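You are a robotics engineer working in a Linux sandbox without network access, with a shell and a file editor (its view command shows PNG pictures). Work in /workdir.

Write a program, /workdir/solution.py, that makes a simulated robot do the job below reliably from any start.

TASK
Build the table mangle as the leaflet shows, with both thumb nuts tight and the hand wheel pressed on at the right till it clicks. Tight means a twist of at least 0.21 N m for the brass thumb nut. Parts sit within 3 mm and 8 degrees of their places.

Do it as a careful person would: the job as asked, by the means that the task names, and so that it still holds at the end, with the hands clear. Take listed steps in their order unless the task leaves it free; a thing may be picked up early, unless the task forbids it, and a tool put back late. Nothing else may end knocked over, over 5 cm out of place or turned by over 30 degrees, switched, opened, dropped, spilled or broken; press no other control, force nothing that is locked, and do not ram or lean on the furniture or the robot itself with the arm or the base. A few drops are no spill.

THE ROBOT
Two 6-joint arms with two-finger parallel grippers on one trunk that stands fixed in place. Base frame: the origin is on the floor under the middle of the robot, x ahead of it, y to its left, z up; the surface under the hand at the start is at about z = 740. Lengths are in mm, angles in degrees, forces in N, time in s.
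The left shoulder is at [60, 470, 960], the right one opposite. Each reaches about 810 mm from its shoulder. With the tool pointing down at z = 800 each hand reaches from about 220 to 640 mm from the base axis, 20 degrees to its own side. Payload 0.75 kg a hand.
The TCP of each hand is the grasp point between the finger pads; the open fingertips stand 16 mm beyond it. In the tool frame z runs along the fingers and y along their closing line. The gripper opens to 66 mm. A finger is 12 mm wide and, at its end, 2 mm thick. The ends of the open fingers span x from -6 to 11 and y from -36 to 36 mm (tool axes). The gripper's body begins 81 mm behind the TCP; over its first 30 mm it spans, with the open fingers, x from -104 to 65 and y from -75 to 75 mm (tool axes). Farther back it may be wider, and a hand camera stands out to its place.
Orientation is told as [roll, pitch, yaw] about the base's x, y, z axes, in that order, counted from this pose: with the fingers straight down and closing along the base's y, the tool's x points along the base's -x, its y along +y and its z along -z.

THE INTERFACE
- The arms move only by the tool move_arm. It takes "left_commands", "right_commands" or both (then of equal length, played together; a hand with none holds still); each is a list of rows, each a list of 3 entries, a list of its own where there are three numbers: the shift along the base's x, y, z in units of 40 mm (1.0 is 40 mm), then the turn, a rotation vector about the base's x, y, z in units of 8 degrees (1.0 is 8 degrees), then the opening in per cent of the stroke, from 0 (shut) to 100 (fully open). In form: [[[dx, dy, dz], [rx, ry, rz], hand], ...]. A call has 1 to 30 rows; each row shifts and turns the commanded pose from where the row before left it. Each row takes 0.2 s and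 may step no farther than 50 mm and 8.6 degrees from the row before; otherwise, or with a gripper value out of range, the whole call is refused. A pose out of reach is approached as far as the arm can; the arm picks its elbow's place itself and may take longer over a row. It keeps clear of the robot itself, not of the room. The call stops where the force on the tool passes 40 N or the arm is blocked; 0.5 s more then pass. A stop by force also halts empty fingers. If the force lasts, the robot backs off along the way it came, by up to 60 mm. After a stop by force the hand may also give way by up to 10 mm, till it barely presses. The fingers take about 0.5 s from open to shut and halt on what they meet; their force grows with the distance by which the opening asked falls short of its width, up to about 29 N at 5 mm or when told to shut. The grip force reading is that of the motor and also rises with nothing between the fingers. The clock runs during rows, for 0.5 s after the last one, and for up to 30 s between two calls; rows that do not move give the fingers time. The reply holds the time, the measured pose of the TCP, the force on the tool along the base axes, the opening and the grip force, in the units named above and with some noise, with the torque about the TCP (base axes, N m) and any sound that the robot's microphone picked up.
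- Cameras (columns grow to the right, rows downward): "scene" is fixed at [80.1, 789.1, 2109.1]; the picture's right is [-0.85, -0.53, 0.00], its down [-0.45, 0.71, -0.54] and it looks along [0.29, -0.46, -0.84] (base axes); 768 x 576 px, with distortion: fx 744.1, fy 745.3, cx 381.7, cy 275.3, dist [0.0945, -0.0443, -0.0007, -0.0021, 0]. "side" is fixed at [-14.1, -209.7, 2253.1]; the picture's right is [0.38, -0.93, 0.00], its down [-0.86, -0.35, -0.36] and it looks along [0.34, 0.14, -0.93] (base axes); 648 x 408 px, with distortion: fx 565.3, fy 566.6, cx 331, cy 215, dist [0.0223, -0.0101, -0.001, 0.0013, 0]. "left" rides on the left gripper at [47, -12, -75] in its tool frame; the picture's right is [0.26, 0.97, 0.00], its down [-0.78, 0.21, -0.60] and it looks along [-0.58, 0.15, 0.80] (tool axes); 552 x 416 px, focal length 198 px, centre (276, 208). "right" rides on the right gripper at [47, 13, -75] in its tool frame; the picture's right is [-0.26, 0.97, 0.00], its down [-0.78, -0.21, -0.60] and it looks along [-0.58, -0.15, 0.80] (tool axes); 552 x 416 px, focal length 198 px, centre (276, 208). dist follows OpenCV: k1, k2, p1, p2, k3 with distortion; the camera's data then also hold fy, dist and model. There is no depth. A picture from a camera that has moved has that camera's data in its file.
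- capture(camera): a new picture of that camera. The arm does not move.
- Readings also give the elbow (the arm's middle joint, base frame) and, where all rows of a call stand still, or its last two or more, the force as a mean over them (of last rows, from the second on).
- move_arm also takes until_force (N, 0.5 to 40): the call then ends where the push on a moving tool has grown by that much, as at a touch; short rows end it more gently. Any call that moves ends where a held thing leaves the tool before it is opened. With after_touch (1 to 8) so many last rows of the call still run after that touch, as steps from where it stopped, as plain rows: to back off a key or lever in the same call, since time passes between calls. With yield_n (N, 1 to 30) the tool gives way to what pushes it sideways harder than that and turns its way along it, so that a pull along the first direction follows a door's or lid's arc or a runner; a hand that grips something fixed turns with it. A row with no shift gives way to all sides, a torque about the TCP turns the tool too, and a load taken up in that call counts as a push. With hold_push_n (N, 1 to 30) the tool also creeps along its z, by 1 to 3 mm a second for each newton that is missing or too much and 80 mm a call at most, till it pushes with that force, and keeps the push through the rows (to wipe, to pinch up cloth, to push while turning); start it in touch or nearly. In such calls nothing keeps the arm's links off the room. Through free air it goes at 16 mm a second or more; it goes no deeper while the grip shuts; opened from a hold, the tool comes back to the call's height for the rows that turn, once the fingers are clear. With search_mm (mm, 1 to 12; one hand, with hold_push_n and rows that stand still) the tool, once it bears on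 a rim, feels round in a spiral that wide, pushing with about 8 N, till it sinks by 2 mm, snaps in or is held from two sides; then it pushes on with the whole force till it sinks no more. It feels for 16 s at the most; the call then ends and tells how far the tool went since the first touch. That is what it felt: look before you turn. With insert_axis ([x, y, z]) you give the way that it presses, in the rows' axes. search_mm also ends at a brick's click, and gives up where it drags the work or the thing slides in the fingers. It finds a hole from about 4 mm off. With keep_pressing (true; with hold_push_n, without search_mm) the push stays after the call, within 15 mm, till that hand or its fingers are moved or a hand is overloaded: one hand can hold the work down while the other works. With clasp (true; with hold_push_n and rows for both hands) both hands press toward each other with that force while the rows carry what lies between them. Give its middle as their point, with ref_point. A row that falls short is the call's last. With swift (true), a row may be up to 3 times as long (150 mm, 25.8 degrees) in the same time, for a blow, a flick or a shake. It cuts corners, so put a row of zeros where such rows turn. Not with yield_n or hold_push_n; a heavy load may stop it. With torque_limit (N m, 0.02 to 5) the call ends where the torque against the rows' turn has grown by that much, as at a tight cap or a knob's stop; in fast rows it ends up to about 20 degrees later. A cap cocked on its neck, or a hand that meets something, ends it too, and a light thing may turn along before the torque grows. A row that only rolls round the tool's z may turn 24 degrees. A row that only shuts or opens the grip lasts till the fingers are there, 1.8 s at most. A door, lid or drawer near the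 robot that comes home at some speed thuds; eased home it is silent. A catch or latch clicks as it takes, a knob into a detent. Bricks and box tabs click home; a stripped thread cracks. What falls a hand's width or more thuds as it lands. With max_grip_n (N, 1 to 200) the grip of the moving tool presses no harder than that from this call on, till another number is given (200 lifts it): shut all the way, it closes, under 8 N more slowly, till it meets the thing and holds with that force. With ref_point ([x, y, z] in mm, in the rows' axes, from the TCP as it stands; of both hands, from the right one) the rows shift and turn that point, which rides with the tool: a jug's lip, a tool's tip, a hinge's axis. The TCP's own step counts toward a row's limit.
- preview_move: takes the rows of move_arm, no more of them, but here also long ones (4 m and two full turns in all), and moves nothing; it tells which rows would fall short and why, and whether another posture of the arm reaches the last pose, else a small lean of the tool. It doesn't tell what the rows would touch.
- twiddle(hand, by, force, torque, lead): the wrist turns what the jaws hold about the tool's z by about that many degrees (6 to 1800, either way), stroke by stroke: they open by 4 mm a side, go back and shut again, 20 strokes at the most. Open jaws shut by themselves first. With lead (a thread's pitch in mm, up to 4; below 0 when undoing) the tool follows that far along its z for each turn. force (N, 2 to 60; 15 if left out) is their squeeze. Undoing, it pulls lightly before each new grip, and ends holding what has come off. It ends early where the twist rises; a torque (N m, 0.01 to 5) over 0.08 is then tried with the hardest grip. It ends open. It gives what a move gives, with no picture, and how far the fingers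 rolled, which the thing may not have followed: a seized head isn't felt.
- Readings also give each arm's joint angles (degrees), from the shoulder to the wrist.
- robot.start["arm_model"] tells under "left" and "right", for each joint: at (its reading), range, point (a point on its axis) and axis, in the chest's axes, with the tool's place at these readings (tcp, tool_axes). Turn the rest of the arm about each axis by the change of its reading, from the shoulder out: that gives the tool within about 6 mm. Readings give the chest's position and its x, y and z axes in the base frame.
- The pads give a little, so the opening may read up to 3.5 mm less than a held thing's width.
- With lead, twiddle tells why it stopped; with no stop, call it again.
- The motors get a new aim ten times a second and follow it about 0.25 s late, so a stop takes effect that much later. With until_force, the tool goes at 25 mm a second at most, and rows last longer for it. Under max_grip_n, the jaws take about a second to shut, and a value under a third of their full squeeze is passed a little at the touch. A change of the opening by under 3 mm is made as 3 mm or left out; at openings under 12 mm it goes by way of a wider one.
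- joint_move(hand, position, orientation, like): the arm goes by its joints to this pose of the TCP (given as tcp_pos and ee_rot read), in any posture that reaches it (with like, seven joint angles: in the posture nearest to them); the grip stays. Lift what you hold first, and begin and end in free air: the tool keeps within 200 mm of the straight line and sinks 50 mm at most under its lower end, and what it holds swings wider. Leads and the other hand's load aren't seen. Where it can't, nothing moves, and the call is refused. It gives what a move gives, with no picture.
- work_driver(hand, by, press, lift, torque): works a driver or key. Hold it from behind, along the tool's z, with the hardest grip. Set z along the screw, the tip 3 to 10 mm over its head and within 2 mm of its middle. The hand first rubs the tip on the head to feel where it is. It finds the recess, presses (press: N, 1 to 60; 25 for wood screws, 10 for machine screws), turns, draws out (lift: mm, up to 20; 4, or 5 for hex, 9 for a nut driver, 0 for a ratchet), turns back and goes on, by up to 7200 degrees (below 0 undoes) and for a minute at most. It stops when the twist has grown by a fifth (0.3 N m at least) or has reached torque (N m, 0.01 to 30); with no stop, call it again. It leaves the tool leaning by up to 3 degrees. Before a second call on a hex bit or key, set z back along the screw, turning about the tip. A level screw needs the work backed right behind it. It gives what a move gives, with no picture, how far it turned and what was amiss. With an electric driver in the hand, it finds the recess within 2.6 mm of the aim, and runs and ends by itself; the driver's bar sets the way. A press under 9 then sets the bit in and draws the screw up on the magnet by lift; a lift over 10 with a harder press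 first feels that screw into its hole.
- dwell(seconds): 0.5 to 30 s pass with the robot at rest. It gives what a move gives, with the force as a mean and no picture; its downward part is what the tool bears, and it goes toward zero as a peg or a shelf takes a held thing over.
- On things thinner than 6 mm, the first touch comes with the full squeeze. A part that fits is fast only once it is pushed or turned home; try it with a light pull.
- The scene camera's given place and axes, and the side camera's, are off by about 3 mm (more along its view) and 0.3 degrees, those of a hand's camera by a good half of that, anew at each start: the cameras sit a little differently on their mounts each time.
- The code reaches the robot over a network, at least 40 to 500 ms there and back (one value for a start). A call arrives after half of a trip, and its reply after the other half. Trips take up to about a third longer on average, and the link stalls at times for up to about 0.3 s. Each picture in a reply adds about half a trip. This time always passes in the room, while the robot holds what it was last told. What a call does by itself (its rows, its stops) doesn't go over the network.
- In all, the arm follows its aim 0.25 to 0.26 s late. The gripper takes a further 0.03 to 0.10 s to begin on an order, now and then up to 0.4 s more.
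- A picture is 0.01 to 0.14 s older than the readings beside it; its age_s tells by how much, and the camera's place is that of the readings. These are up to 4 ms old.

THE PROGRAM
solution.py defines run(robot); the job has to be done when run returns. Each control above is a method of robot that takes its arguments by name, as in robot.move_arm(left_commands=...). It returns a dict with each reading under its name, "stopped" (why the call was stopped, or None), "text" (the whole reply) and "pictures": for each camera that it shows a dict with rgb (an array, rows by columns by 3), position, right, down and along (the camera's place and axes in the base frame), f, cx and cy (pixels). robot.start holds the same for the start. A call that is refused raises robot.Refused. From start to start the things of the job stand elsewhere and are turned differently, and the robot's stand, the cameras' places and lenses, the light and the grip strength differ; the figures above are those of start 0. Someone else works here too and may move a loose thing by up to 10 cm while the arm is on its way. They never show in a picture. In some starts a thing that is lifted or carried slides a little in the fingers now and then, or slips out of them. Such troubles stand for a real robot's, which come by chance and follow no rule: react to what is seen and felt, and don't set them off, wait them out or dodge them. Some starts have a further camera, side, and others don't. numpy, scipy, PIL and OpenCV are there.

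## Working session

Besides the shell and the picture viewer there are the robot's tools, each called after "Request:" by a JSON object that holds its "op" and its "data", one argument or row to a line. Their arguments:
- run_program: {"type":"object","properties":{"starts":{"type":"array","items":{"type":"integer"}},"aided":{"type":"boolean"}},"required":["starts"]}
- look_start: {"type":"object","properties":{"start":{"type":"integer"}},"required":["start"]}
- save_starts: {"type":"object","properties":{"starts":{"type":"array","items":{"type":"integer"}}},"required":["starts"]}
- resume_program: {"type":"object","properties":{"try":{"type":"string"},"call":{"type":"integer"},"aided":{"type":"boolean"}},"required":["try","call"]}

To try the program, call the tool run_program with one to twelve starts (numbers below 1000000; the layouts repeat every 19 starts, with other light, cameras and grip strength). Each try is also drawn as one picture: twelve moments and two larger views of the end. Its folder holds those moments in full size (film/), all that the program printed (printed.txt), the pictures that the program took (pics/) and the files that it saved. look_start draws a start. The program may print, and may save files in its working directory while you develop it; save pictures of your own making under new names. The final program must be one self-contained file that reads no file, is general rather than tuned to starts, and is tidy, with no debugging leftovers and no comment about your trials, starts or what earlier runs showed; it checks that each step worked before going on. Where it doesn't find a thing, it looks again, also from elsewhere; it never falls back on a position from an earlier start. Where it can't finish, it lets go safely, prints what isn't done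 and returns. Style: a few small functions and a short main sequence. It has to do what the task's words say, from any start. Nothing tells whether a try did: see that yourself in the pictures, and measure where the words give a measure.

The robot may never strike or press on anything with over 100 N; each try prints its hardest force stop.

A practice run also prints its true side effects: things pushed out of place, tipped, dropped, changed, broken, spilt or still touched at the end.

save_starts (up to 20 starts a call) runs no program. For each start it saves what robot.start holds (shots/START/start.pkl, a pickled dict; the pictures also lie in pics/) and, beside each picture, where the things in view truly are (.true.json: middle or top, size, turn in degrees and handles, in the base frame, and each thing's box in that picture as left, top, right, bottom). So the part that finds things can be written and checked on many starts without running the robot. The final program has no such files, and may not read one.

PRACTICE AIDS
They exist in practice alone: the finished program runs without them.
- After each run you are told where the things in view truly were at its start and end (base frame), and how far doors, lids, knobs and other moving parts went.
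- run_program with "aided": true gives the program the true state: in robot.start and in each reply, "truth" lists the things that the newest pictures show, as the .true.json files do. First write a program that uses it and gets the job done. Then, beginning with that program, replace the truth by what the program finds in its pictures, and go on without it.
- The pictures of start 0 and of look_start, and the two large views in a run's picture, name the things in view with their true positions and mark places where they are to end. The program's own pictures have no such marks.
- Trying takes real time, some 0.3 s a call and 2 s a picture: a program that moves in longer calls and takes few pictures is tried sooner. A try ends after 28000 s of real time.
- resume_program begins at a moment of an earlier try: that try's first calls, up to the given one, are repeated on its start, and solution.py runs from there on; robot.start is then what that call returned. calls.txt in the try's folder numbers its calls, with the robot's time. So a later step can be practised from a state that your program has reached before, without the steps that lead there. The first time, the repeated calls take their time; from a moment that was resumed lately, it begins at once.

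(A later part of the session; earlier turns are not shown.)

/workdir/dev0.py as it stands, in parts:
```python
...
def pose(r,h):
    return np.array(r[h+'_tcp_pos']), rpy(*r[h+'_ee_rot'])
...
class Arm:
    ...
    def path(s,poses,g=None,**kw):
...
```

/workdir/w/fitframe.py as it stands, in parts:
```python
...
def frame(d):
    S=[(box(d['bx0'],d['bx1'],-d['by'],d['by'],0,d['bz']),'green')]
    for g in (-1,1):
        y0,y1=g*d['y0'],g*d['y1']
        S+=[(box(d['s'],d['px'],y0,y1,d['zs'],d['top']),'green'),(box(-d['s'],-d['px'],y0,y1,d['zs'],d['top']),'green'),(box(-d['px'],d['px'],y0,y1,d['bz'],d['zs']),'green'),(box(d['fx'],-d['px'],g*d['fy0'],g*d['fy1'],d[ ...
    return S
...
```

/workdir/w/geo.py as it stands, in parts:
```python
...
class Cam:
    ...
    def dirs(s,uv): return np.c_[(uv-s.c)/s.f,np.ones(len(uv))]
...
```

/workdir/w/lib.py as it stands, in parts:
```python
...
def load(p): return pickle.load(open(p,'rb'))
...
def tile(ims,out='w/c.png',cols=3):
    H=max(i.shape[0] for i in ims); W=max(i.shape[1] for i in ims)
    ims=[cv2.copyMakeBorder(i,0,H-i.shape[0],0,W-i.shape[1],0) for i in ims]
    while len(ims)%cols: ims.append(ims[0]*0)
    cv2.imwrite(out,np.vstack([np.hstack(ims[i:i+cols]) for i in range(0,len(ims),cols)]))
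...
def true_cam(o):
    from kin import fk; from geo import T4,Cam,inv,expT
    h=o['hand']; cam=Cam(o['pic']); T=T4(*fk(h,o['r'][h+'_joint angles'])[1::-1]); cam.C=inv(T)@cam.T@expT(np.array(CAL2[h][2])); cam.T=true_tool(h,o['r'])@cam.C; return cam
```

```bash
mkdir -p /workdir/src; cd /workdir; cat > src/a_geo.py <<'EOF'
"""Builds the table mangle with two arms, guided by the hand cameras.

Lengths are in mm and angles in degrees; a pose is a 4 x 4 matrix in the base frame.
"""
import itertools

import cv2
import numpy as np
from numpy.linalg import inv, norm
from scipy.spatial import ConvexHull, cKDTree
from scipy.spatial.transform import Rotation


class Trouble(Exception):
    """A step did not work out."""


# ---------------------------------------------------------------- poses

X, Y, Z = 0, 1, 2


def turn(axis, degrees):
    """Rotation(s) about a coordinate axis."""
    a = np.radians(degrees)
    i, j = (axis + 1) % 3, (axis + 2) % 3
    T = np.tile(np.eye(4), np.shape(a) + (1, 1))
    T[..., i, i] = T[..., j, j] = np.cos(a)
    T[..., j, i], T[..., i, j] = np.sin(a), -np.sin(a)
    return T


def shift(x=0, y=0, z=0):
    T = np.eye(4)
    T[:3, 3] = x, y, z
    return T


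def carry(T, points):
    """The points as seen from outside the pose(s) T."""
    return points @ np.swapaxes(T[..., :3, :3], -1, -2) + T[..., None, :3, 3]


def pose_of(step):
    """Pose from a shift and a rotation vector."""
    T = shift(*step[:3])
    T[:3, :3] = Rotation.from_rotvec(step[3:], degrees=True).as_matrix()
    return T


def step_between(A, B):
    """Shift and rotation vector, in base axes, that lead from pose(s) A to B."""
    spin = Rotation.from_matrix(B[..., :3, :3] @ np.swapaxes(A[..., :3, :3], -1, -2))
    return np.concatenate([B[..., :3, 3] - A[..., :3, 3], spin.as_rotvec(degrees=True)], -1)


def stepped(T, step):
    """Pose T after a shift and a turn about its own origin, both in base axes."""
    return shift(*T[:3, 3]) @ pose_of(step) @ shift(*-T[:3, 3]) @ T


def unit(v):
    return v / np.maximum(norm(v, axis=-1, keepdims=True), 1e-9)
EOF
cat > src/b_kin.py <<'EOF'
# ---------------------------------------------------------------- kinematics

SIDE = {'left': -1, 'right': 1}
UPPER_ARM, FOREARM, HAND_LENGTH = (60, 0, 300), 300, 199.7


def shoulder(hand):
    return np.array([60, -470 * SIDE[hand], 960.0])


def links(hand, q):
    """Poses of upper arm, forearm, wrist and tool for joint angles q."""
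    s, q = SIDE[hand], np.moveaxis(np.asarray(q, float), -1, 0)
    upper = shift(*shoulder(hand)) @ turn(Z, s * q[0]) @ turn(Y, q[1])
    fore = upper @ shift(*UPPER_ARM) @ turn(Y, q[2])
    wrist = fore @ shift(z=FOREARM) @ turn(Z, s * q[3]) @ turn(Y, q[4])
    return upper, fore, wrist, wrist @ turn(Z, s * q[5]) @ shift(z=HAND_LENGTH)


def forward(hand, q):
    return links(hand, q)[3]


def inverse(hand, T, bend):
    """Joint angles for tool pose(s) T, the wrist bent by the sign of bend; NaN if out of reach."""
    s, a, b = SIDE[hand], norm(UPPER_ARM), FOREARM
    w = T[..., :3, 3] - HAND_LENGTH * T[..., :3, 2] - shoulder(hand)
    d, crook = norm(w, axis=-1), np.arctan2(UPPER_ARM[0], UPPER_ARM[2])
    with np.errstate(invalid='ignore'):
        elbow = np.arccos((d * d - a * a - b * b) / (2 * a * b)) + crook
        lift = np.arccos(w[..., 2] / d) - np.arccos((d * d + a * a - b * b) / (2 * a * d)) - crook
    waist = np.arctan2(w[..., 1], w[..., 0])
    M = turn(Y, -np.degrees(lift + elbow)) @ turn(Z, -np.degrees(waist)) @ T
    k = np.where(np.asarray(bend) < 0, -1, 1)
    return np.degrees(np.stack([s * waist, lift, elbow,
                                s * np.arctan2(k * M[..., 1, 2], k * M[..., 0, 2]),
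                                k * np.arccos(np.clip(M[..., 2, 2], -1, 1)),
                                s * np.arctan2(k * M[..., 2, 1], -k * M[..., 2, 0])], -1))


def jacobian(hand, q):
    """Tool step per degree of each joint (6 x 6)."""
    return step_between(forward(hand, q), forward(hand, q + 0.01 * np.eye(6))).T / 0.01


def leeway(q):
    """Degrees left to the nearest joint limit or singular posture; negative if there are none."""
    q = np.moveaxis(q, -1, 0)
    room = [110 - abs(q[0]), 68 - q[1], q[1] + 60, q[2] - 18, 160 - q[2], 168 - abs(q[3]),
            abs(q[4]) - 10, 116 - q[4], q[4] + 98, 168 - abs(q[5])]
    return np.nan_to_num(np.min(room, axis=0), nan=-99)
EOF
cat > solution.py <<'EOF'
import pickle
for f in ('a_geo','b_kin'): exec(open(f'/workdir/src/{f}.py').read())
np.set_printoptions(precision=2,suppress=True,linewidth=200)
class Arm:
    def __init__(s,robot,hand):
        s.robot,s.hand=robot,hand; s.read(robot.start); s.z=np.zeros(6); s.d=np.array([.12,.8,.38,.2,.25,.15]); s.log=[]
    def read(s,r):
        q=np.delete(r[s.hand+'_joint angles'],2); J=jacobian(s.hand,q)[:3]
        s.q=q+J.T@np.linalg.solve(J@J.T+12*np.eye(3),r[s.hand+'_tcp_pos']-forward(s.hand,q)[:3,3]); s.r=r
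    def follow(s,qs):
        z=s.z; prev=s.q; C=[s.q+s.d*z]
        for q in qs: z=np.clip(z+(q-prev)/.04,-1,1); prev=q; C.append(q+s.d*z)
        T=forward(s.hand,np.array(C)); rows=[]
        for st in step_between(T[:-1],T[1:]):
            n=int(max(norm(st[:3])/48,norm(st[3:])/8.3))+1; rows+=[[list(map(float,st[:3]/40/n)),list(map(float,st[3:]/8/n)),100]]*n
        q0,z0=s.q,s.z
        for i in range(0,len(rows),30): s.read(s.robot.move_arm(**{s.hand+'_commands':rows[i:i+30]}))
        s.z=z; s.log.append((q0,z0,np.array(qs),z,s.q,s.d.copy(),s.r['t'],s.r[s.hand+'_ft_force']))
    def servo(s,T,tol=.7,n=8):
        out=[]
        for k in range(n):
            e=step_between(forward(s.hand,s.q),T); out.append(norm(e[:3]))
            if norm(e[:3])<tol and norm(e[3:])<.8: break
            W=np.array([1,1,1,1.2,1.2,1.2]); J=jacobian(s.hand,s.q)*W[:,None]
            dq=np.linalg.solve(J.T@J+np.diag([.3,1,.3,.1,.1,.1]),J.T@(e*W)); q0=s.q
            s.follow([s.q+dq])
            stuck=((s.q-q0)*np.sign(dq)<.04)&(abs(dq)>.04); s.z=np.where(stuck,s.z*.85,s.z)
        print('  ',np.array(out))
def run(robot):
    A=Arm(robot,'left'); rng=np.random.default_rng(0)
    for q in ([20,15,70,0,80,0],[35,30,45,-30,70,40],[15,45,24,-40,60,50],[5,35,50,20,-30,0]):
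        q=np.array(q,float); n=int(abs(q-A.q).max()/5)+1; A.follow(np.linspace(A.q,q,n+1)[1:]); T=forward('left',q); print(q,T[:3,3]); A.servo(T)
        for d in ([0,0,-5],[0,0,-5],[-2,0,0],[0,2,0],[0,0,-20],[0,0,30]):
            T=shift(*d)@T; A.servo(T)
    pickle.dump(A.log,open('log.pkl','wb'))
    print('\n'*3000)
EOF
python -c "
exec(open('solution.py').read())
for q in ([20,15,70,0,80,0],[35,30,45,-30,70,40],[15,45,24,-40,60,50],[5,35,50,20,-30,0]):
    T=forward('left',q); print(T[:3,3],inverse('left',T,q[4]))"
```

```text
[ 516.83  303.73 1067.5 ] [20. 15. 70.  0. 80. -0.]
[ 605.13  202.84 1128.15] [ 35.  30.  45. -30.  70.  40.]
[ 741.09  402.59 1149.31] [ 15.  45.  24. -40.  60.  50.]
[ 744.56  444.39 1306.02] [  5.  35.  50.  20. -30.  -0.]
```

Request:
{"op": "run_program", "data": {
  "starts": [2]
}}

```text
start 2: the program ran to its end; ended at 150 s after 169 calls; force stops 0; side effects: none; picture: runs/010_start2/film.png
truly, at the start (base frame, mm): drip pan middle [432.0, -233.0, 752.0], turned -96.0 degrees; wooden bearing middle [454.0, 224.0, 753.0], turned -104.0 degrees; pressure block middle [362.0, 75.0, 754.0], turned -111.0 degrees; rubber buffer middle [465.0, -19.0, 752.0], turned -100.0 degrees; wooden bearing middle [424.0, 84.0, 753.0], turned -110.0 degrees; pressure block middle [376.0, 20.0, 754.0], turned -120.0 degrees; rubber buffer middle [407.0, -96.0, 752.0], turned -81.0 degrees; grey roller middle [688.0, 433.0, 768.0], turned 163.0 degrees; cream roller middle [612.0, 472.0, 768.0], turned -17.0 degrees; top bar middle [505.0, 404.0, 753.0], turned -85.0 degrees; feed board middle [386.0, 424.0, 746.0], turned -99.0 degrees; brass thumb nut middle [539.0, -129.0, 748.0], turned -105.0 degrees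; brass thumb nut middle [543.0, -191.0, 748.0], turned -85.0 degrees; hand wheel middle [631.0, -172.0, 757.0], turned -84.0 degrees
truly, at the end (base frame, mm): drip pan middle [432.0, -233.0, 752.0], turned -96.0 degrees; wooden bearing middle [454.0, 224.0, 753.0], turned -104.0 degrees; pressure block middle [362.0, 75.0, 754.0], turned -111.0 degrees; rubber buffer middle [465.0, -19.0, 752.0], turned -100.0 degrees; wooden bearing middle [424.0, 84.0, 753.0], turned -110.0 degrees; pressure block middle [376.0, 20.0, 754.0], turned -120.0 degrees; rubber buffer middle [407.0, -96.0, 752.0], turned -81.0 degrees; grey roller middle [688.0, 433.0, 768.0], turned 163.0 degrees; cream roller middle [612.0, 472.0, 768.0], turned -17.0 degrees; top bar middle [505.0, 404.0, 753.0], turned -85.0 degrees; feed board middle [386.0, 424.0, 746.0], turned -99.0 degrees; brass thumb nut middle [539.0, -129.0, 748.0], turned -105.0 degrees; brass thumb nut middle [543.0, -191.0, 748.0], turned -85.0 degrees; hand wheel middle [631.0, -172.0, 757.0], turned -84.0 degrees
```

```bash
cd /workdir; grep -v '^$' runs/010_start2/printed.txt | cut -c1-400
```

```text
[20. 15. 70.  0. 80.  0.] [ 516.83  303.73 1067.5 ]
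   [1.74 1.13 2.48 1.33 2.05 1.8  1.62 1.48]
   [5.85 0.42]
   [5.42 1.86 2.21 3.19 1.78 1.35 0.66]
   [1.74 2.07 1.29 0.59]
   [2.01 1.82 1.09 2.26 2.65 2.45 3.16 1.64]
   [16.46  3.26  1.    0.7   1.45  2.43  3.36  0.93]
   [27.51  3.51  0.39]
[ 35.  30.  45. -30.  70.  40.] [ 605.13  202.84 1128.15]
   [6.33 1.91 1.67 1.12 1.12 1.08 0.74 0.97]
   [5.68 1.86 1.3  0.5 ]
   [5.36 3.58 1.65 4.23 2.03 1.26 1.68 3.02]
   [4.03 2.05 0.74 3.87 1.76 1.64 2.44 2.23]
   [2.7  1.69 2.36 0.35]
   [20.25  4.15  1.73  2.84  2.82  4.1   2.11  2.67]
   [32.06  1.74  1.93  3.08  1.79  1.39  1.39  1.07]
[ 15.  45.  24. -40.  60.  50.] [ 741.09  402.59 1149.31]
   [4.65 9.47 5.88 6.26 6.95 2.05 5.53 8.56]
   [1.38 8.34 2.7  2.93 6.43 7.9  3.07 2.87]
   [5.24 2.02 1.09 2.56 2.15 2.37 1.37 1.64]
   [2.42 2.01 2.14 0.63]
   [2.28 0.66]
   [20.07  0.89  0.89  1.23  1.18  0.76  1.28  1.57]
   [29.12  2.37  2.91  1.28  1.78  1.47  0.81  1.12]
[  5.  35.  50.  20. -30.   0.] [ 744.56  444.39 1306.02]
   [7.78 1.32 1.16 0.83 1.54 1.9  4.53 0.71]
   [6.66 2.59 2.15 0.96 1.34 0.54]
   [5.45 1.51 1.68 1.57 0.63]
   [1.92 1.68 0.64]
   [1.75 2.32 1.26 1.36 2.33 2.77 1.59 0.67]
   [19.94  1.5   1.07  1.21  1.23  2.95  1.54  1.33]
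   [29.29  2.1   2.37  1.23  3.27  0.44]
```

```bash
cd /workdir; python -c "
import pickle,numpy as np
np.set_printoptions(precision=2,suppress=True,linewidth=200,floatmode='fixed',sign=' ')
L=pickle.load(open('runs/010_start2/log.pkl','rb'))
lag=np.zeros(6)
for q0,z0,qs,z,q,d,t,F in L[:48]:
    dc=qs[-1]-q0+d*(z-z0); lag=lag+dc-(q-q0)
    if len(qs)>1: lag*=0
    print(t,'dc',dc,'dq',q-q0,'lag',lag)
"
```

```text
3.2 dc [-40.52  -1.69   8.08   0.30 -23.06 -60.35] dq [-41.17  -0.50   6.98   1.51 -22.02 -60.90] lag [ 0.00 -0.00  0.00 -0.00 -0.00  0.00]
4.0 dc [ 0.92 -0.20  0.38 -1.60 -0.41  0.83] dq [ 0.97 -0.00  0.14 -1.61 -0.16  0.60] lag [-0.05 -0.20  0.23  0.01 -0.25  0.23]
4.8 dc [-0.43 -0.34  0.27  0.57 -0.28  0.11] dq [ 0.02 -0.13  0.50  0.11 -0.49  0.20] lag [-0.50 -0.40  0.01  0.47 -0.04  0.14]
5.6 dc [-0.22 -0.19 -0.48  0.06  0.01 -0.36] dq [-0.42 -0.38  0.04  0.39 -0.08 -0.30] lag [-0.30 -0.22 -0.51  0.14  0.04  0.08]
6.4 dc [ 0.42  1.69  0.50 -0.65 -0.09  0.44] dq [ 0.11  0.08  0.27 -0.60 -0.22  0.00] lag [ 0.01  1.39 -0.29  0.09  0.17  0.53]
7.2 dc [ 0.09 -0.18 -0.92  0.69  0.58  0.21] dq [ 0.04  0.06 -0.22  0.62  0.61  0.10] lag [ 0.06  1.14 -1.00  0.16  0.14  0.64]
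8.1 dc [ 0.05 -0.18 -0.06 -0.69 -0.90  0.07] dq [ 0.05  0.03 -0.03 -0.52 -0.84  0.40] lag [ 0.06  0.94 -1.02 -0.00  0.08  0.31]
8.9 dc [ 0.01 -1.25  0.19  0.57  0.88 -0.57] dq [ 0.01 -0.08  0.05  0.50  0.63 -0.20] lag [ 0.07 -0.24 -0.89  0.07  0.33 -0.05]
9.7 dc [-0.05  0.43 -0.27 -0.68 -0.74 -0.10] dq [ 0.05 -0.05 -0.02 -0.58 -0.59 -0.40] lag [-0.03  0.24 -1.14 -0.04  0.19  0.24]
10.5 dc [-0.21  1.25  1.51  0.66 -0.35  0.59] dq [-0.03 -0.05  1.02  0.19 -0.61  0.50] lag [-0.21  1.54 -0.65  0.43  0.44  0.33]
11.3 dc [-0.08  0.24  0.80  0.07 -0.69 -0.48] dq [-0.11  0.13  1.03  0.60 -0.72 -0.40] lag [-0.19  1.65 -0.89 -0.09  0.48  0.26]
12.1 dc [ 0.21 -1.72 -0.42 -0.85 -0.20  0.46] dq [-0.03 -0.06  0.05 -0.81 -0.18  0.40] lag [ 0.05 -0.00 -1.36 -0.14  0.45  0.31]
13.1 dc [ 0.20 -0.08 -0.42  0.68 -0.07 -0.47] dq [ 0.10  0.02 -0.62  0.50 -0.02 -0.20] lag [ 0.16 -0.11 -1.17  0.05  0.40  0.04]
13.9 dc [ 0.00 -0.15  1.21 -0.58  0.55 -0.01] dq [ 0.08 -0.09  0.21 -0.31  0.50 -0.30] lag [ 0.08 -0.17 -0.17 -0.23  0.45  0.33]
14.7 dc [-0.29  0.74  0.28  0.51 -0.95  0.58] dq [-0.04  0.01  0.53  0.22 -0.68  0.20] lag [-0.18  0.55 -0.43  0.06  0.18  0.71]
15.5 dc [-0.07 -0.76 -0.87 -0.50  0.46  0.09] dq [-0.05 -0.09 -0.01 -0.12  0.08  0.10] lag [-0.20 -0.12 -1.29 -0.33  0.56  0.70]
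16.3 dc [ 0.34 -0.23  0.94 -0.00  0.18  0.08] dq [-0.03 -0.18 -0.03 -0.21  0.31  0.50] lag [ 0.17 -0.18 -0.32 -0.12  0.42  0.28]
17.1 dc [ 0.16 -0.08  0.36  0.57 -0.78 -0.67] dq [ 0.08 -0.01  0.04  0.53 -0.16 -0.60] lag [ 0.26 -0.25  0.00 -0.07 -0.19  0.21]
17.9 dc [ 0.05 -0.20  0.34 -0.69 -0.14  0.46] dq [ 0.15 -0.29  0.57 -0.52 -0.33  0.10] lag [ 0.15 -0.16 -0.23 -0.25  0.00  0.56]
18.9 dc [-0.55 -0.02  0.06  0.59 -0.03 -0.42] dq [-0.07  0.00  0.02  0.11 -0.08 -0.10] lag [-0.33 -0.19 -0.19  0.23  0.05  0.25]
19.8 dc [-0.25 -0.03  0.10  0.10  0.30 -0.03] dq [-0.29 -0.18  0.45  0.20 -0.25  0.10] lag [-0.29 -0.03 -0.54  0.13  0.59  0.11]
20.6 dc [ 0.09  1.20 -1.00 -0.39  0.34 -0.15] dq [-0.09  0.00 -0.46 -0.10  0.73 -0.10] lag [-0.10  1.17 -1.09 -0.17  0.20  0.06]
21.4 dc [ 0.28  0.64  0.84  0.22 -0.97 -0.06] dq [ 0.16  0.32  0.23 -0.12 -1.06  0.00] lag [ 0.02  1.49 -0.48  0.17  0.30 -0.00]
22.2 dc [-0.16 -1.78 -0.90  0.27  1.08 -0.07] dq [ 0.03 -0.02 -0.25  0.41  1.15  0.00] lag [-0.18 -0.28 -1.14  0.03  0.22 -0.07]
23.0 dc [-0.20 -0.22 -0.02 -0.66 -0.93 -0.09] dq [-0.14 -0.40 -0.01 -0.32 -0.91 -0.20] lag [-0.24 -0.10 -1.15 -0.31  0.20  0.04]
23.8 dc [ 0.24  1.77  0.95  0.35  0.75  0.42] dq [-0.01  0.11  0.39 -0.10  0.29  0.00] lag [ 0.02  1.56 -0.59  0.14  0.66  0.47]
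24.6 dc [ 0.14  0.06 -0.95  0.28 -0.42  0.15] dq [-0.03  0.36  0.01  0.39 -0.27  0.00] lag [ 0.19  1.27 -1.55  0.03  0.50  0.62]
25.4 dc [ 0.11  0.23  3.38 -0.60 -2.45  0.12] dq [ 0.15 -0.03  2.53 -0.48 -2.31  0.10] lag [ 0.14  1.52 -0.71 -0.09  0.36  0.64]
26.2 dc [-0.16 -1.25  0.71  0.62 -0.78  0.05] dq [-0.02 -0.01  0.47  0.29 -0.52  0.50] lag [ 0.01  0.29 -0.46  0.24  0.10  0.19]
27.1 dc [-0.07 -0.48  0.36 -0.41 -0.41 -0.72] dq [ 0.02 -0.03  0.29  0.01 -0.29 -0.50] lag [-0.09 -0.17 -0.39 -0.18 -0.03 -0.03]
27.9 dc [-0.12 -0.25  0.15 -0.13 -0.22  0.15] dq [-0.12 -0.35  0.30 -0.01 -0.58 -0.20] lag [-0.09 -0.07 -0.53 -0.30  0.33  0.32]
28.7 dc [ 0.24  1.69  0.07 -0.05  0.61  0.39] dq [ 0.05 -0.00  0.32 -0.48  0.27  0.20] lag [ 0.11  1.63 -0.79  0.13  0.67  0.50]
29.5 dc [ 0.09  0.20 -0.98  0.80 -0.70  0.05] dq [ 0.00  0.37 -0.11  0.90 -0.49  0.00] lag [ 0.19  1.46 -1.66  0.03  0.45  0.55]
30.3 dc [ 0.00 -1.83 -0.22 -0.83  0.91  0.03] dq [-0.02 -0.10 -0.58 -0.51  0.81  0.00] lag [ 0.22 -0.27 -1.29 -0.29  0.55  0.59]
31.1 dc [ 0.04 -0.06  1.00  0.26 -0.75  0.03] dq [ 0.02 -0.39  0.36  0.01 -0.64  0.00] lag [ 0.23  0.07 -0.65 -0.03  0.43  0.62]
31.9 dc [ 0.02 -0.66 -4.90  0.20  4.67  0.03] dq [ 0.09 -0.41 -4.10  0.09  4.41  0.20] lag [ 0.16 -0.18 -1.45  0.08  0.70  0.45]
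32.8 dc [-0.26  2.00 -1.12 -0.42  0.74 -0.44] dq [ 0.02  0.52 -1.36 -0.19  1.02  0.00] lag [-0.12  1.29 -1.20 -0.15  0.42  0.01]
35.2 dc [ 15.25  15.90 -26.35 -29.95  -9.64  40.28] dq [ 15.48  16.74 -26.65 -30.81  -9.11  39.50] lag [-0.00  0.00 -0.00  0.00 -0.00  0.00]
36.0 dc [-0.60 -2.14 -0.26  1.21  0.97  0.41] dq [-0.41 -0.36 -0.28  0.70  0.10  0.80] lag [-0.18 -1.78  0.02  0.51  0.87 -0.39]
36.8 dc [ 0.10 -0.24  0.88  0.19  0.27 -0.66] dq [-0.02 -0.15 -0.35  0.38  1.08 -0.20] lag [-0.06 -1.87  1.25  0.32  0.07 -0.86]
37.6 dc [ 0.14 -0.02  0.37 -0.51 -1.17 -0.25] dq [ 0.00 -0.26  0.85 -0.19 -1.47 -0.40] lag [ 0.07 -1.63  0.77  0.01  0.37 -0.71]
38.4 dc [ 0.07 -0.04  0.04  0.17  0.81  0.56] dq [ 0.01 -0.05  0.05 -0.11  0.58  0.30] lag [ 0.13 -1.62  0.75  0.28  0.60 -0.45]
39.2 dc [ 0.03  0.16 -0.15  0.37 -0.76 -0.02] dq [-0.02  0.03 -0.17  0.20 -0.38  0.00] lag [ 0.18 -1.49  0.77  0.45  0.22 -0.48]
40.0 dc [ 0.03 -0.09  0.25 -0.39  0.65 -0.15] dq [ 0.03 -0.02  0.02  0.01  0.43 -0.20] lag [ 0.17 -1.55  1.01  0.05  0.44 -0.42]
41.0 dc [-0.01  0.64  0.12 -0.15 -0.75  0.28] dq [-0.03  0.00  0.29 -0.01 -0.51  0.20] lag [ 0.19 -0.92  0.84 -0.10  0.20 -0.34]
41.8 dc [ 0.04 -0.73 -0.74 -0.12  0.63  0.00] dq [ 0.04  0.03 -0.31 -0.39  0.57  0.20] lag [ 0.19 -1.68  0.41  0.18  0.26 -0.54]
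42.6 dc [ 0.00  0.85  1.49  0.62 -1.08  0.17] dq [ 0.01 -0.05  0.85  0.41 -0.97  0.40] lag [ 0.18 -0.78  1.05  0.38  0.15 -0.77]
43.4 dc [-0.07 -1.01  0.39 -0.64  0.06 -0.40] dq [ 0.03 -0.03  0.36 -0.10 -0.03 -0.60] lag [ 0.08 -1.76  1.09 -0.16  0.24 -0.58]
```

```bash
cd /workdir; cat > solution.py <<'EOF'
import pickle
for f in ('a_geo','b_kin'): exec(open(f'/workdir/src/{f}.py').read())
np.set_printoptions(precision=2,suppress=True,linewidth=200,floatmode='fixed',sign=' ')
def run(robot):
    q=np.array([20,15,70,10,70,10.]); T0=forward('left',q)
    e=Rotation.from_matrix(T0[:3,:3]@np.diag([-1,1,-1])).as_euler('xyz',degrees=True)
    robot.joint_move(hand='left',position=list(map(float,T0[:3,3])),orientation=list(map(float,e)))
    cur=[T0]
    def go(Ts):
        T=np.array(cur+Ts); cur[0]=T[-1]
        r=robot.move_arm(left_commands=[[list(map(float,s[:3]/40)),list(map(float,s[3:]/8)),100] for s in step_between(T[:-1],T[1:])])
        qm=np.delete(r['left_joint angles'],2); print(r['left_tcp_pos']-T0[:3,3],r['left_ee_rot'],inverse('left',T[-1],1)-qm)
    def appr(T,slow=0):
        q=inverse('left',T,1); b=np.array([1,2.5,1.5,1,1,1])
        go([forward('left',q-b*k) for k in ([1,1,1,0] if not slow else [1,1,.7,.4,.2,.1,.05,0,0])])
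    print('rep'); [appr(T0) for k in range(6)]
    print('x'); [appr(shift(.2*k)@T0) for k in range(12)]
    print('pitch'); [appr(stepped(T0,np.array([0,0,0,0,.1*k,0]))) for k in range(12)]
    print('slow'); [appr(shift(.2*k)@T0,1) for k in range(12)]
    print('\n'*3000)
EOF
```

```text
(no output)
```

Request:
{"op": "run_program", "data": {
  "starts": [2]
}}

```text
start 2: the program ran to its end; ended at 74 s after 43 calls; force stops 0; side effects: none; picture: runs/011_start2/film.png
truly, at the start (base frame, mm): drip pan middle [432.0, -233.0, 752.0], turned -96.0 degrees; wooden bearing middle [454.0, 224.0, 753.0], turned -104.0 degrees; pressure block middle [362.0, 75.0, 754.0], turned -111.0 degrees; rubber buffer middle [465.0, -19.0, 752.0], turned -100.0 degrees; wooden bearing middle [424.0, 84.0, 753.0], turned -110.0 degrees; pressure block middle [376.0, 20.0, 754.0], turned -120.0 degrees; rubber buffer middle [407.0, -96.0, 752.0], turned -81.0 degrees; grey roller middle [688.0, 433.0, 768.0], turned 163.0 degrees; cream roller middle [612.0, 472.0, 768.0], turned -17.0 degrees; top bar middle [505.0, 404.0, 753.0], turned -85.0 degrees; feed board middle [386.0, 424.0, 746.0], turned -99.0 degrees; brass thumb nut middle [539.0, -129.0, 748.0], turned -105.0 degrees; brass thumb nut middle [543.0, -191.0, 748.0], turned -85.0 degrees; hand wheel middle [631.0, -172.0, 757.0], turned -84.0 degrees
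truly, at the end (base frame, mm): drip pan middle [432.0, -233.0, 752.0], turned -96.0 degrees; wooden bearing middle [454.0, 224.0, 753.0], turned -104.0 degrees; pressure block middle [362.0, 75.0, 754.0], turned -111.0 degrees; rubber buffer middle [465.0, -19.0, 752.0], turned -100.0 degrees; wooden bearing middle [424.0, 84.0, 753.0], turned -110.0 degrees; pressure block middle [376.0, 20.0, 754.0], turned -120.0 degrees; rubber buffer middle [407.0, -96.0, 752.0], turned -81.0 degrees; grey roller middle [688.0, 433.0, 768.0], turned 163.0 degrees; cream roller middle [612.0, 472.0, 768.0], turned -17.0 degrees; top bar middle [505.0, 404.0, 753.0], turned -85.0 degrees; feed board middle [386.0, 424.0, 746.0], turned -99.0 degrees; brass thumb nut middle [539.0, -129.0, 748.0], turned -105.0 degrees; brass thumb nut middle [543.0, -191.0, 748.0], turned -85.0 degrees; hand wheel middle [631.0, -172.0, 757.0], turned -84.0 degrees; roller rest middle [652.0, 460.0, 748.0], turned -108.0 degrees
```

```bash
cd /workdir; grep -v '^$' runs/011_start2/printed.txt | cut -c1-400
```

```text
rep
[ 0.61  1.50 -1.15] [-14.9, -22.4, -5.7] [ 0.10 -0.20  0.00  0.20  0.00  0.20]
[-0.29  1.90 -1.25] [-14.9, -22.5, -5.7] [ 0.10  0.20 -0.40  0.20  0.30  0.20]
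[ 0.91  1.90 -3.15] [-14.9, -22.1, -5.8] [ 0.20 -0.40  0.20  0.20 -0.20  0.20]
[-0.59  1.10 -2.75] [-14.8, -22.3, -5.9] [ 0.00 -0.00 -0.40  0.30  0.20  0.20]
[ 1.01  2.20 -2.45] [-14.8, -22.3, -5.8] [ 0.10 -0.30  0.00  0.30 -0.10  0.20]
[ 1.01  2.70 -2.35] [-14.8, -22.3, -5.7] [ 0.20 -0.20 -0.10  0.20  0.00  0.30]
x
[ 0.01  1.80 -2.15] [-14.9, -22.3, -5.7] [ 0.10 -0.10 -0.20  0.20  0.10  0.10]
[ 1.01  2.40 -1.95] [-15.0, -22.3, -5.7] [ 0.29 -0.16 -0.06  0.00  0.02  0.39]
[ 0.71  2.00 -1.85] [-14.9, -22.5, -5.7] [ 0.18  0.08 -0.42  0.21  0.34  0.29]
[ 1.61  1.90 -2.35] [-14.7, -22.3, -6.0] [ 0.07 -0.38  0.12  0.31 -0.04  0.38]
[ 1.51  1.40 -3.15] [-14.9, -22.4, -5.9] [ 0.16 -0.14 -0.34  0.11  0.38  0.38]
[ 1.41  1.30 -2.65] [-14.7, -22.4, -5.9] [-0.05 -0.19 -0.20  0.41  0.10  0.17]
[ 3.31  1.00 -1.65] [-15.1, -22.4, -5.8] [ 0.25 -0.45  0.34 -0.08  0.02  0.36]
[ 2.01  1.10 -2.05] [-14.7, -22.3, -5.9] [ 0.04 -0.21  0.08  0.42 -0.06  0.16]
[ 2.21  0.90 -1.25] [-15.0, -22.2, -5.7] [ 0.03 -0.27  0.22  0.12 -0.24  0.15]
[ 2.61  0.60 -1.75] [-14.9, -22.6, -5.7] [ 0.02 -0.13 -0.14  0.33  0.38  0.15]
[ 3.11  2.30 -2.05] [-15.0, -22.5, -5.8] [ 0.21 -0.19 -0.20  0.13  0.30  0.44]
[ 3.01  1.30 -1.95] [-14.7, -22.3, -5.8] [ 0.00 -0.35  0.24  0.33 -0.18  0.04]
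pitch
[ 1.11  1.10 -1.85] [-14.9, -22.2, -5.9] [ 0.10 -0.40  0.40  0.10 -0.30  0.30]
[ 1.21  2.20 -1.55] [-15.1, -22.2, -5.7] [ 0.29 -0.23  0.18  0.03 -0.05  0.32]
[ 1.61  1.30 -2.15] [-14.8, -22.0, -5.9] [ 0.07 -0.57  0.56  0.36 -0.31  0.13]
[ 2.41  1.80 -2.15] [-14.8, -21.9, -5.8] [ 0.16 -0.60  0.54  0.19 -0.26  0.25]
[ 1.01  1.90 -2.55] [-15.0, -21.7, -5.6] [ 0.14 -0.33  0.12  0.12 -0.21  0.16]
[ 0.11  2.40 -1.85] [-15.0, -22.0, -5.7] [ 0.13  0.13 -0.50  0.25  0.33  0.28]
[-0.49  1.40 -1.95] [-14.9, -22.0, -5.8] [ 0.02  0.20 -0.62  0.38  0.38  0.20]
[ 1.71  2.80 -2.75] [-14.9, -21.5, -5.9] [ 0.30 -0.43  0.26  0.11 -0.27  0.51]
[ 1.51  1.90 -2.85] [-15.0, -21.5, -5.7] [ 0.19 -0.37  0.04  0.14  0.07  0.23]
[ 0.11  2.00 -1.55] [-14.9, -21.6, -5.8] [ 0.07  0.00 -0.18  0.37  0.12  0.25]
[ 1.61  1.60 -2.05] [-15.0, -21.4, -5.7] [ 0.16 -0.33  0.10  0.10  0.06  0.36]
[ 1.21  1.50 -1.25] [-14.8, -21.3, -5.7] [ 0.05 -0.36  0.28  0.43 -0.19  0.08]
slow
[ 0.51  1.50 -5.25] [-14.8, -22.0, -5.7] [ 0.10 -0.40 -0.30  0.30  0.10 -0.00]
[ 0.41  1.50 -3.25] [-14.9, -22.2, -5.6] [ 0.09 -0.16 -0.26  0.30  0.12 -0.01]
[ 1.01  1.70 -5.15] [-15.0, -21.8, -5.4] [ 0.18 -0.42 -0.22  0.11 -0.06 -0.11]
[ 1.21  2.30 -6.45] [-15.0, -21.8, -5.6] [ 0.27 -0.38 -0.48 -0.09  0.16  0.28]
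[ 0.51  1.50 -5.35] [-15.1, -21.8, -5.5] [ 0.16 -0.24 -0.54  0.01  0.08  0.08]
[ 1.81  2.50 -4.35] [-14.9, -22.2, -5.7] [ 0.25 -0.19 -0.40  0.11  0.30  0.37]
[ 1.61  3.20 -4.45] [-15.0, -22.2, -5.6] [ 0.35 -0.05 -0.66  0.02  0.32  0.36]
[ 2.21  2.30 -4.75] [-15.0, -22.0, -5.7] [ 0.24 -0.31 -0.22  0.02  0.04  0.36]
[ 2.91  2.80 -5.75] [-14.9, -21.8, -5.6] [ 0.33 -0.47 -0.18  0.02 -0.04  0.25]
[ 2.61  2.80 -3.95] [-15.1, -22.0, -5.7] [ 0.42 -0.23 -0.24 -0.17 -0.02  0.55]
[ 2.71  4.10 -5.25] [-14.9, -21.9, -5.5] [ 0.41 -0.29 -0.40  0.03  0.00  0.24]
[ 3.41  3.10 -4.75] [-15.0, -22.2, -5.8] [ 0.40 -0.25 -0.56 -0.17  0.32  0.64]
```

```bash
cd /workdir; cat > w/simctl.py <<'EOF'
for f in ('a_geo','b_kin'): exec(open(f'/workdir/src/{f}.py').read())
np.set_printoptions(precision=2,suppress=True,linewidth=200)
D=np.array([.13,.87,.42,.15,.12,.15])
class Plant:
    def __init__(s,q,rng): s.q=q.copy(); s.b=np.array([0,-1.2,-.4,0,.1,0]); s.c=forward('left',q+s.b); s.rng=rng
    def move(s,st):
        s.c=stepped(s.c,st); a=inverse('left',stepped(s.c,s.rng.normal(size=6)*[.6,.6,.6,.08,.08,.08]),s.q[4])-s.b
        if np.isnan(a).any(): return s.q
        s.q=np.clip(s.q,a-D,a+D); return s.q
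class Arm:
    def __init__(s,P,d,par): s.P=P; s.q=P.q.copy(); s.u=np.zeros(6); s.d=d; s.var=np.ones(6); s.par=par
    def nudge(s,dq):
        par=s.par; J=jacobian('left',s.q); R=np.minimum((inv(J)**2)@np.array([.36]*3+[.0064]*3),.5)
        eps=par['eps']*np.sqrt(R)
        want=np.where(abs(dq)>eps,np.sign(dq)*s.d,np.clip(s.u,-s.d,s.d)*par['keep'])
        q0=s.q; s.q=s.P.move(step_between(forward('left',s.q+s.u),forward('left',s.q+dq+want))).copy()
        s.var+=(.02*abs(dq).max())**2+(par['rev']*(want-s.u))**2
        moved=s.q-q0; u=want+dq-moved
        K=s.var/(s.var+R); mv=abs(moved)>.04; asked=abs(dq)>eps
        inn=np.where(mv,u-np.sign(moved)*s.d,np.where(asked,np.sign(dq)*(abs(dq)+par['stuck']*np.sqrt(R+s.var)),0))
        s.u=u-K*inn; s.var=np.where(mv,s.var*(1-K),s.var)
    def servo(s,T,tol):
        for k in range(12):
            e=step_between(forward('left',s.q),T)
            if norm(e/tol)<1: break
            J=jacobian('left',s.q)/tol[:,None]
            s.nudge(s.par['gain' if norm(e[:3])<3 else 'one']*np.linalg.solve(J.T@J+s.par['damp']*np.diag([1,s.par['w2'],1,1,1,1]),J.T@(e/tol)))
            if k==0: s.first.append(step_between(forward('left',s.q),T))
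        return k
def test(par,tol=np.array([.8,.8,2,1,1,1])):
    rng=np.random.default_rng(0); ks=[]; first=[]
    for rep in range(10):
      for q in ([20,15,70,0,80,0],[35,50,45,-30,70,40],[50,62,24,-40,60,50]):
        q=np.array(q,float); A=Arm(Plant(q+3,rng),D*(1+.15*rng.normal(size=6)),par); A.first=[]; T=forward('left',q); A.servo(T,tol); A.first=first
        for d in ([0,0,-5],[0,0,-5],[-2,0,0],[0,2,0],[0,0,-20],[0,0,30]):
            T=shift(*d)@T; ks.append(A.servo(T,tol))
    return np.mean(ks),np.mean(np.array(ks)>5),np.std(first,0)
base=dict(eps=.3,keep=.5,rev=.1,stuck=.5,gain=1,one=1,damp=.5,w2=3)
print(test(base))
for k,vs in dict(eps=[0,.6,1],keep=[0,1],rev=[0,.2],stuck=[0,1],gain=[.7],damp=[.1,2],w2=[1,10]).items():
    for v in vs: print(k,v,test({**base,k:v}))
EOF
python w/simctl.py
```

```text
(np.float64(4.822222222222222), np.float64(0.31666666666666665), array([0.8 , 0.67, 3.17, 0.37, 0.79, 0.22]))
eps 0 (np.float64(5.861111111111111), np.float64(0.4722222222222222), array([0.88, 0.72, 3.96, 0.46, 0.85, 0.25]))
eps 0.6 (np.float64(5.155555555555556), np.float64(0.35555555555555557), array([0.83, 0.65, 2.85, 0.33, 0.78, 0.23]))
eps 1 (np.float64(6.211111111111111), np.float64(0.45555555555555555), array([0.83, 0.72, 3.68, 0.37, 0.75, 0.25]))
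keep 0 (np.float64(4.894444444444445), np.float64(0.35), array([ 6.83,  3.01, 10.38,  0.53,  1.54,  0.24]))
keep 1 (np.float64(4.872222222222222), np.float64(0.37777777777777777), array([0.85, 0.65, 3.45, 0.38, 0.79, 0.2 ]))
rev 0 (np.float64(5.033333333333333), np.float64(0.37222222222222223), array([ 6.83,  3.01, 10.54,  0.54,  1.54,  0.23]))
rev 0.2 (np.float64(5.5777777777777775), np.float64(0.4388888888888889), array([ 6.87,  3.03, 10.67,  0.54,  1.54,  0.25]))
stuck 0 (np.float64(4.883333333333334), np.float64(0.3611111111111111), array([0.78, 0.68, 3.72, 0.4 , 0.79, 0.24]))
stuck 1 (np.float64(5.233333333333333), np.float64(0.3888888888888889), array([ 6.85,  3.02, 10.61,  0.56,  1.53,  0.25]))
gain 0.7 (np.float64(5.133333333333334), np.float64(0.38333333333333336), array([0.88, 0.82, 3.49, 0.4 , 0.79, 0.21]))
damp 0.1 (np.float64(3.938888888888889), np.float64(0.18888888888888888), array([0.72, 0.71, 2.67, 0.27, 0.46, 0.15]))
damp 2 (np.float64(6.972222222222222), np.float64(0.5833333333333334), array([ 6.91,  3.02, 10.79,  0.57,  1.56,  0.34]))
w2 1 (np.float64(4.6722222222222225), np.float64(0.3277777777777778), array([0.78, 0.78, 3.41, 0.44, 0.86, 0.18]))
w2 10 (np.float64(5.983333333333333), np.float64(0.43333333333333335), array([11.39,  5.  , 17.34,  0.74,  2.25,  0.65]))
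```

```bash
cd /workdir
cat w/carve.py | head -30; python -c "
import numpy as np
V=np.load('w/vox.npy'); print(V.shape,V.dtype)"
```

```text
import sys; sys.path.insert(0,'/workdir/w')
from fitframe import *
xs,ys,zs=np.arange(-130,90,1.5),np.arange(-90,91,1.5),np.arange(-230,30,1.5)
P=np.stack(np.meshgrid(xs,ys,zs,indexing='ij'),-1).reshape(-1,3).astype(np.float32); votes=np.zeros(len(P),np.uint8)
for k in range(34):
    o=load(f'runs/007_start2/c{k}.pkl'); cam=true_cam(o); T=inv(cam.T)@true_tool('right',o['r'])
    F=cam.F; br=((F.max(2)>85)&((F[...,0]-F[...,2]>14)|(F.min(2)>150))).astype(np.uint8)
    i=np.where(votes<2)[0]; Pc=ap(T,P[i]); u=np.round(cam.px(Pc)).astype(int); k_=(Pc[:,2]>10)&(u>=0).all(1)&(u<[552,416]).all(1)
    votes[i[k_]]+=br[u[k_,1],u[k_,0]]
Vx=(votes<2).reshape(len(xs),len(ys),len(zs)); np.save('w/vox.npy',Vx)
def show(A,h,v,t):
    im=cv2.cvtColor(cv2.resize((255-np.clip(A.T*4+60*(A.T>0),0,255)).astype(np.uint8),None,fx=4.5,fy=4.5,interpolation=cv2.INTER_NEAREST),cv2.COLOR_GRAY2BGR)
    for a in range(-240,100,20):
        x=int((a-h[0])*3+2); y=int((a-v[0])*3+2); cv2.line(im,(x,0),(x,2000),(0,160,255),1); cv2.line(im,(0,y),(2000,y),(0,160,255),1); cv2.putText(im,str(a),(x,12),0,.4,(0,0,255),1); cv2.putText(im,str(a),(0,y),0,.4,(0,0,255),1)
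    cv2.putText(im,t,(40,40),0,.7,(255,0,0),2); return im
tile([show(Vx.sum(1),xs,zs,'x-z'),show(Vx.sum(0),ys,zs,'y-z'),show(Vx[:,:,zs>-112].sum(2),xs,ys,'x-y')])
for z in (16,13,10,5,0,-5,-10,-20,-30,-35,-40,-45,-50,-55,-60,-65,-70,-75,-80,-85):
    A=Vx[:,:,np.argmin(abs(zs-z))]; o=[]
    for m in (ys>28,ys<-28):
        a,b=np.where(A&m[None]&(abs(xs)<42)[:,None]); o+=[(xs[a].min(),xs[a].max(),abs(ys[b]).min(),abs(ys[b]).max())] if len(a) else []
    print(z,np.array(o).tolist())
(147, 121, 174) bool
```

```bash
cd /workdir; python -c "
import sys; sys.path.insert(0,'w')
from lib import *
ims=[]
for k in 'g100 g50 g25 g0'.split():
    o=load(f'runs/007_start2/{k}.pkl'); print(o['r']['right_grip_width'],o['r']['right_grip_force'])
    im=cv2.rotate(np.ascontiguousarray(o['pic']['rgb'][:,:,::-1]),cv2.ROTATE_180); ims.append((255*(im/255.)**.55).astype(np.uint8))
tile(ims,'w/c.png',2)
print({k:v for k,v in o['pic'].items() if k!='rgb'})
"; cat w/allframes.py
```

```text
65.8 0.0
33.0 0.0
16.9 0.0
0.0 25.7
{'position': array([ 382.2, -289. ,  980.8]), 'right': array([ 2.529e-01,  9.675e-01, -4.000e-04]), 'down': array([ 0.7769, -0.2028,  0.5962]), 'along': array([ 0.5767, -0.151 , -0.8029]), 'f': 198.5, 'cx': 276.0, 'cy': 208.0, 'age_s': 0.043}
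import sys; sys.path.insert(0,'/workdir/w')
from fitframe import *
d=dict(bx0=-69.6,bx1=48.6,by=124.5,bz=9,y0=87.6,y1=102.5,s=13,px=26,top=164,zs=47.4,fx=-63.3,fz=64.4,fy0=87.6,fy1=102.5)
M=Model(frame(d)); out={}
P=np.array([[x,y,9] for x in np.linspace(-66,45,8) for y in np.linspace(-121,121,14)]+[[x,y,z] for x in(-19,19) for y in(-95,95) for z in range(60,165,10)])
for s in range(19):
    S=load(f'shots/{s}/start.pkl'); cams=[Cam(S['pictures'][k]) for k in('scene','side')]; G=[green(c) for c in cams]
    def sc(x): 
        Q=ap(T4(rz(x[2]),[x[0],x[1],740]),P); return sum(samp(g,c.px(ap(inv(c.T),Q))[None]).mean() for c,g in zip(cams,G))
    x=max(((a,b,c) for a in range(540,680,10) for b in range(20,200,10) for c in range(-16,17,4)),key=sc); W=T4(rz(x[2]),[x[0],x[1],740]); o=[]
    for c in cams:
        if c.rgb.mean()<10 or (s in(11,14) and c is cams[0]): continue
        T=inv(c.T)@W
        for rng in (6,4,4,3,2,2):
            i,uv,n,ci,co=edges(c,M,inv(c.T)@W); off,k=search(c,uv,n,ci,co,rng,green(c)); i,uv,n,off=i[k],uv[k],n[k],off[k]
            J=np.array([((c.px(ap(inv(c.T)@W@expT(e*1e-2),M.P[i]))-uv)*n).sum(1)/1e-2 for e in np.eye(6)[[0,1,5]]]).T; w=1/(1+(off/(rng*.3))**2)
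            y=np.linalg.solve(J.T@(J*w[:,None]),J.T@(off*w)); W=W@expT(np.array([y[0],y[1],0,0,0,y[2]]))
        o.append(logT(W)[[0,1,5]])
    f=np.mean(o,0); W=T4(rz(f[2]),[f[0],f[1],740]); out[s]=f
    a=ap(W,np.array([[19,-95,0],[0,-95,0],[-19,95,0]])); r=lambda p,h:np.hypot(*(p-sh(h))[:2]).round()
    print(s,np.round(o,0).tolist(),'Rstud',r(a[0],'left'),r(a[0],'right'),'Lstud',r(a[2],'left'))
pickle.dump(out,open('w/frames.pkl','wb'))
```

View /workdir/w/c.png

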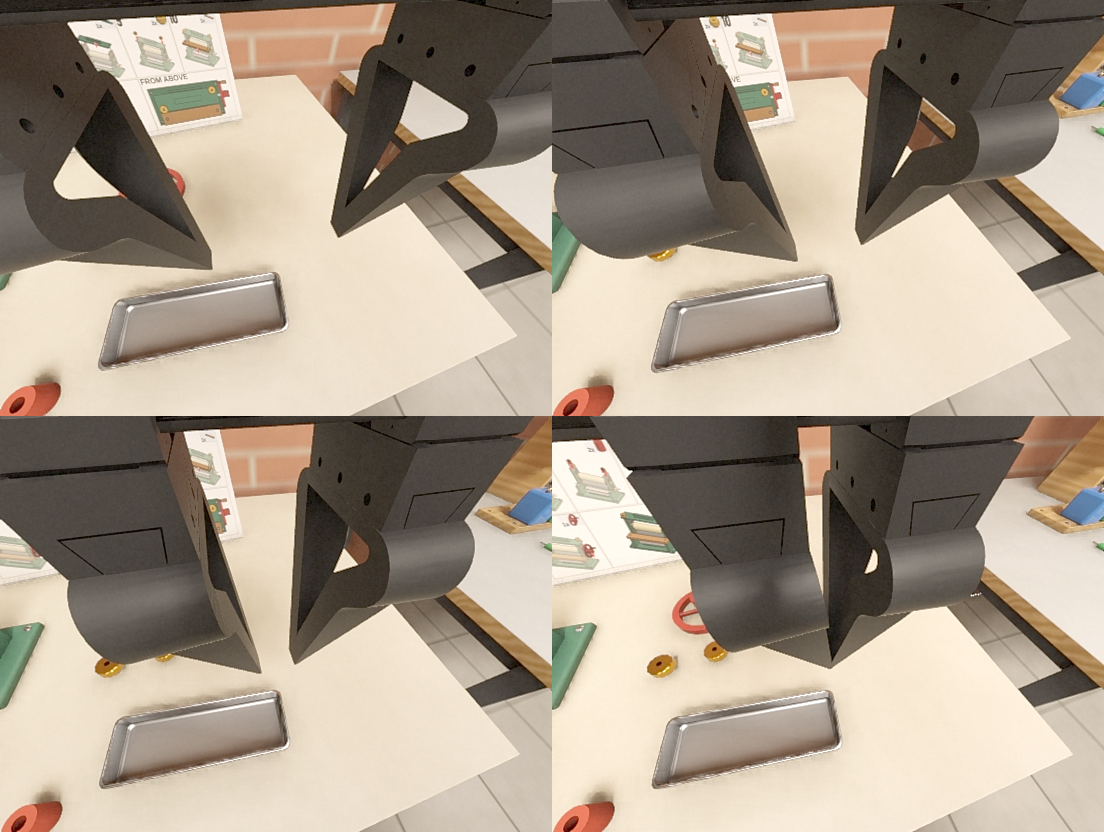

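```bash
cd /workdir; python -c "
import sys; sys.path.insert(0,'w')
from lib import *; from geo import *
np.set_printoptions(precision=1,suppress=True)
O={k:load(f'runs/007_start2/g{k}.pkl') for k in (100,50,25,0)}; off={100:(0,0),50:(552,0),25:(0,416),0:(552,416)}
def tri(sg,pts):
    A=np.zeros((3,3)); b=np.zeros(3)
    for k,(x,y) in pts.items():
        c=true_cam(O[k]); d=c.C[:3,:3]@c.dirs(np.array([[551-(x-off[k][0]),415-(y-off[k][1])]]))[0]; d/=np.linalg.norm(d); o=c.C[:3,3]-[0,sg*O[k]['r']['right_grip_width']/2,0]
        M=np.eye(3)-np.outer(d,d); A+=M; b+=M@o
    return np.linalg.solve(A,b)
print(true_cam(O[0]).C)
print('R tip near',tri(-1,{100:(338,236),50:(861,244),25:(294,663),0:(830,667)}))
print('R tip far',tri(-1,{100:(331,222),50:(857,229),25:(290,649)}))
print('R top',tri(-1,{100:(365,56),50:(871,62),25:(298,481),0:(824,485)}))
print('R win top',tri(-1,{100:(383,63),50:(883,69),25:(305,488),0:(829,491)}))
print('R win apex',tri(-1,{100:(468,118),50:(955,134),25:(369,558),0:(878,565)}))
print('R win tip',tri(-1,{100:(345,208),50:(865,215),25:(296,634)}))
print('L tip near',tri(1,{100:(211,268),50:(797,260),25:(261,672),0:(830,667)}))
print('L tip far',tri(1,{100:(210,251),50:(794,243),25:(258,656)}))
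print('L top',tri(1,{100:(112,76),50:(731,71),25:(215,488)}))
print('hole',tri(-1,{100:(470,70),50:(955,78),25:(367,499),0:(879,504)}))
print('outer bulge',tri(-1,{50:(1057,125),25:(474,550),0:(984,560)}))
print('base corner',tri(-1,{25:(518,441),0:(1021,446)}))
print('bulge bottom',tri(-1,{50:(1030,167),25:(445,591),0:(958,600)}))
V=np.load('w/vox.npy'); xs,ys,zs=np.arange(-130,90,1.5),np.arange(-90,91,1.5),np.arange(-230,30,1.5)
for z in range(-110,-230,-15):
    a,b=np.where(V[:,:,np.argmin(abs(zs-z))]&(abs(xs)<58)[:,None]); print(z,xs[a].min(),xs[a].max(),ys[b].min(),ys[b].max())
"

```

```text
[[ -0.3  -0.8  -0.6  49.4]
 [  1.   -0.2  -0.2  11.5]
 [ -0.   -0.6   0.8 -78.3]
 [  0.    0.    0.    1. ]]
R tip near [ 9.1 -0.4 14.5]
R tip far [-0.9 -1.8 16.8]
R top [-22.1  -6.3 -54.3]
R win top [-10.1  -4.6 -56.4]
R win apex [ 21.3  -6.  -55.1]
R win tip [ 3.2 -2.2 -2.5]
L tip near [ 9.2 -0.3 14.7]
L tip far [ 0.2 -0.5 14.4]
L top [-13.6   3.2 -58.3]
hole [ 12.8  -8.2 -61.8]
outer bulge [ 27.  -23.2 -57. ]
base corner [ 21.3 -23.7 -70.9]
bulge bottom [ 30.7 -18.6 -51.2]
-110 -38.5 14.0 -18.0 15.0
-125 -56.5 12.5 -21.0 22.5
-140 -16.0 15.5 -15.0 15.0
-155 -16.0 15.5 -15.0 15.0
-170 -16.0 15.5 -16.5 18.0
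-185 -17.5 18.5 -16.5 19.5
-200 -19.0 23.0 -18.0 21.0
-215 -11.5 14.0 -10.5 13.5
```

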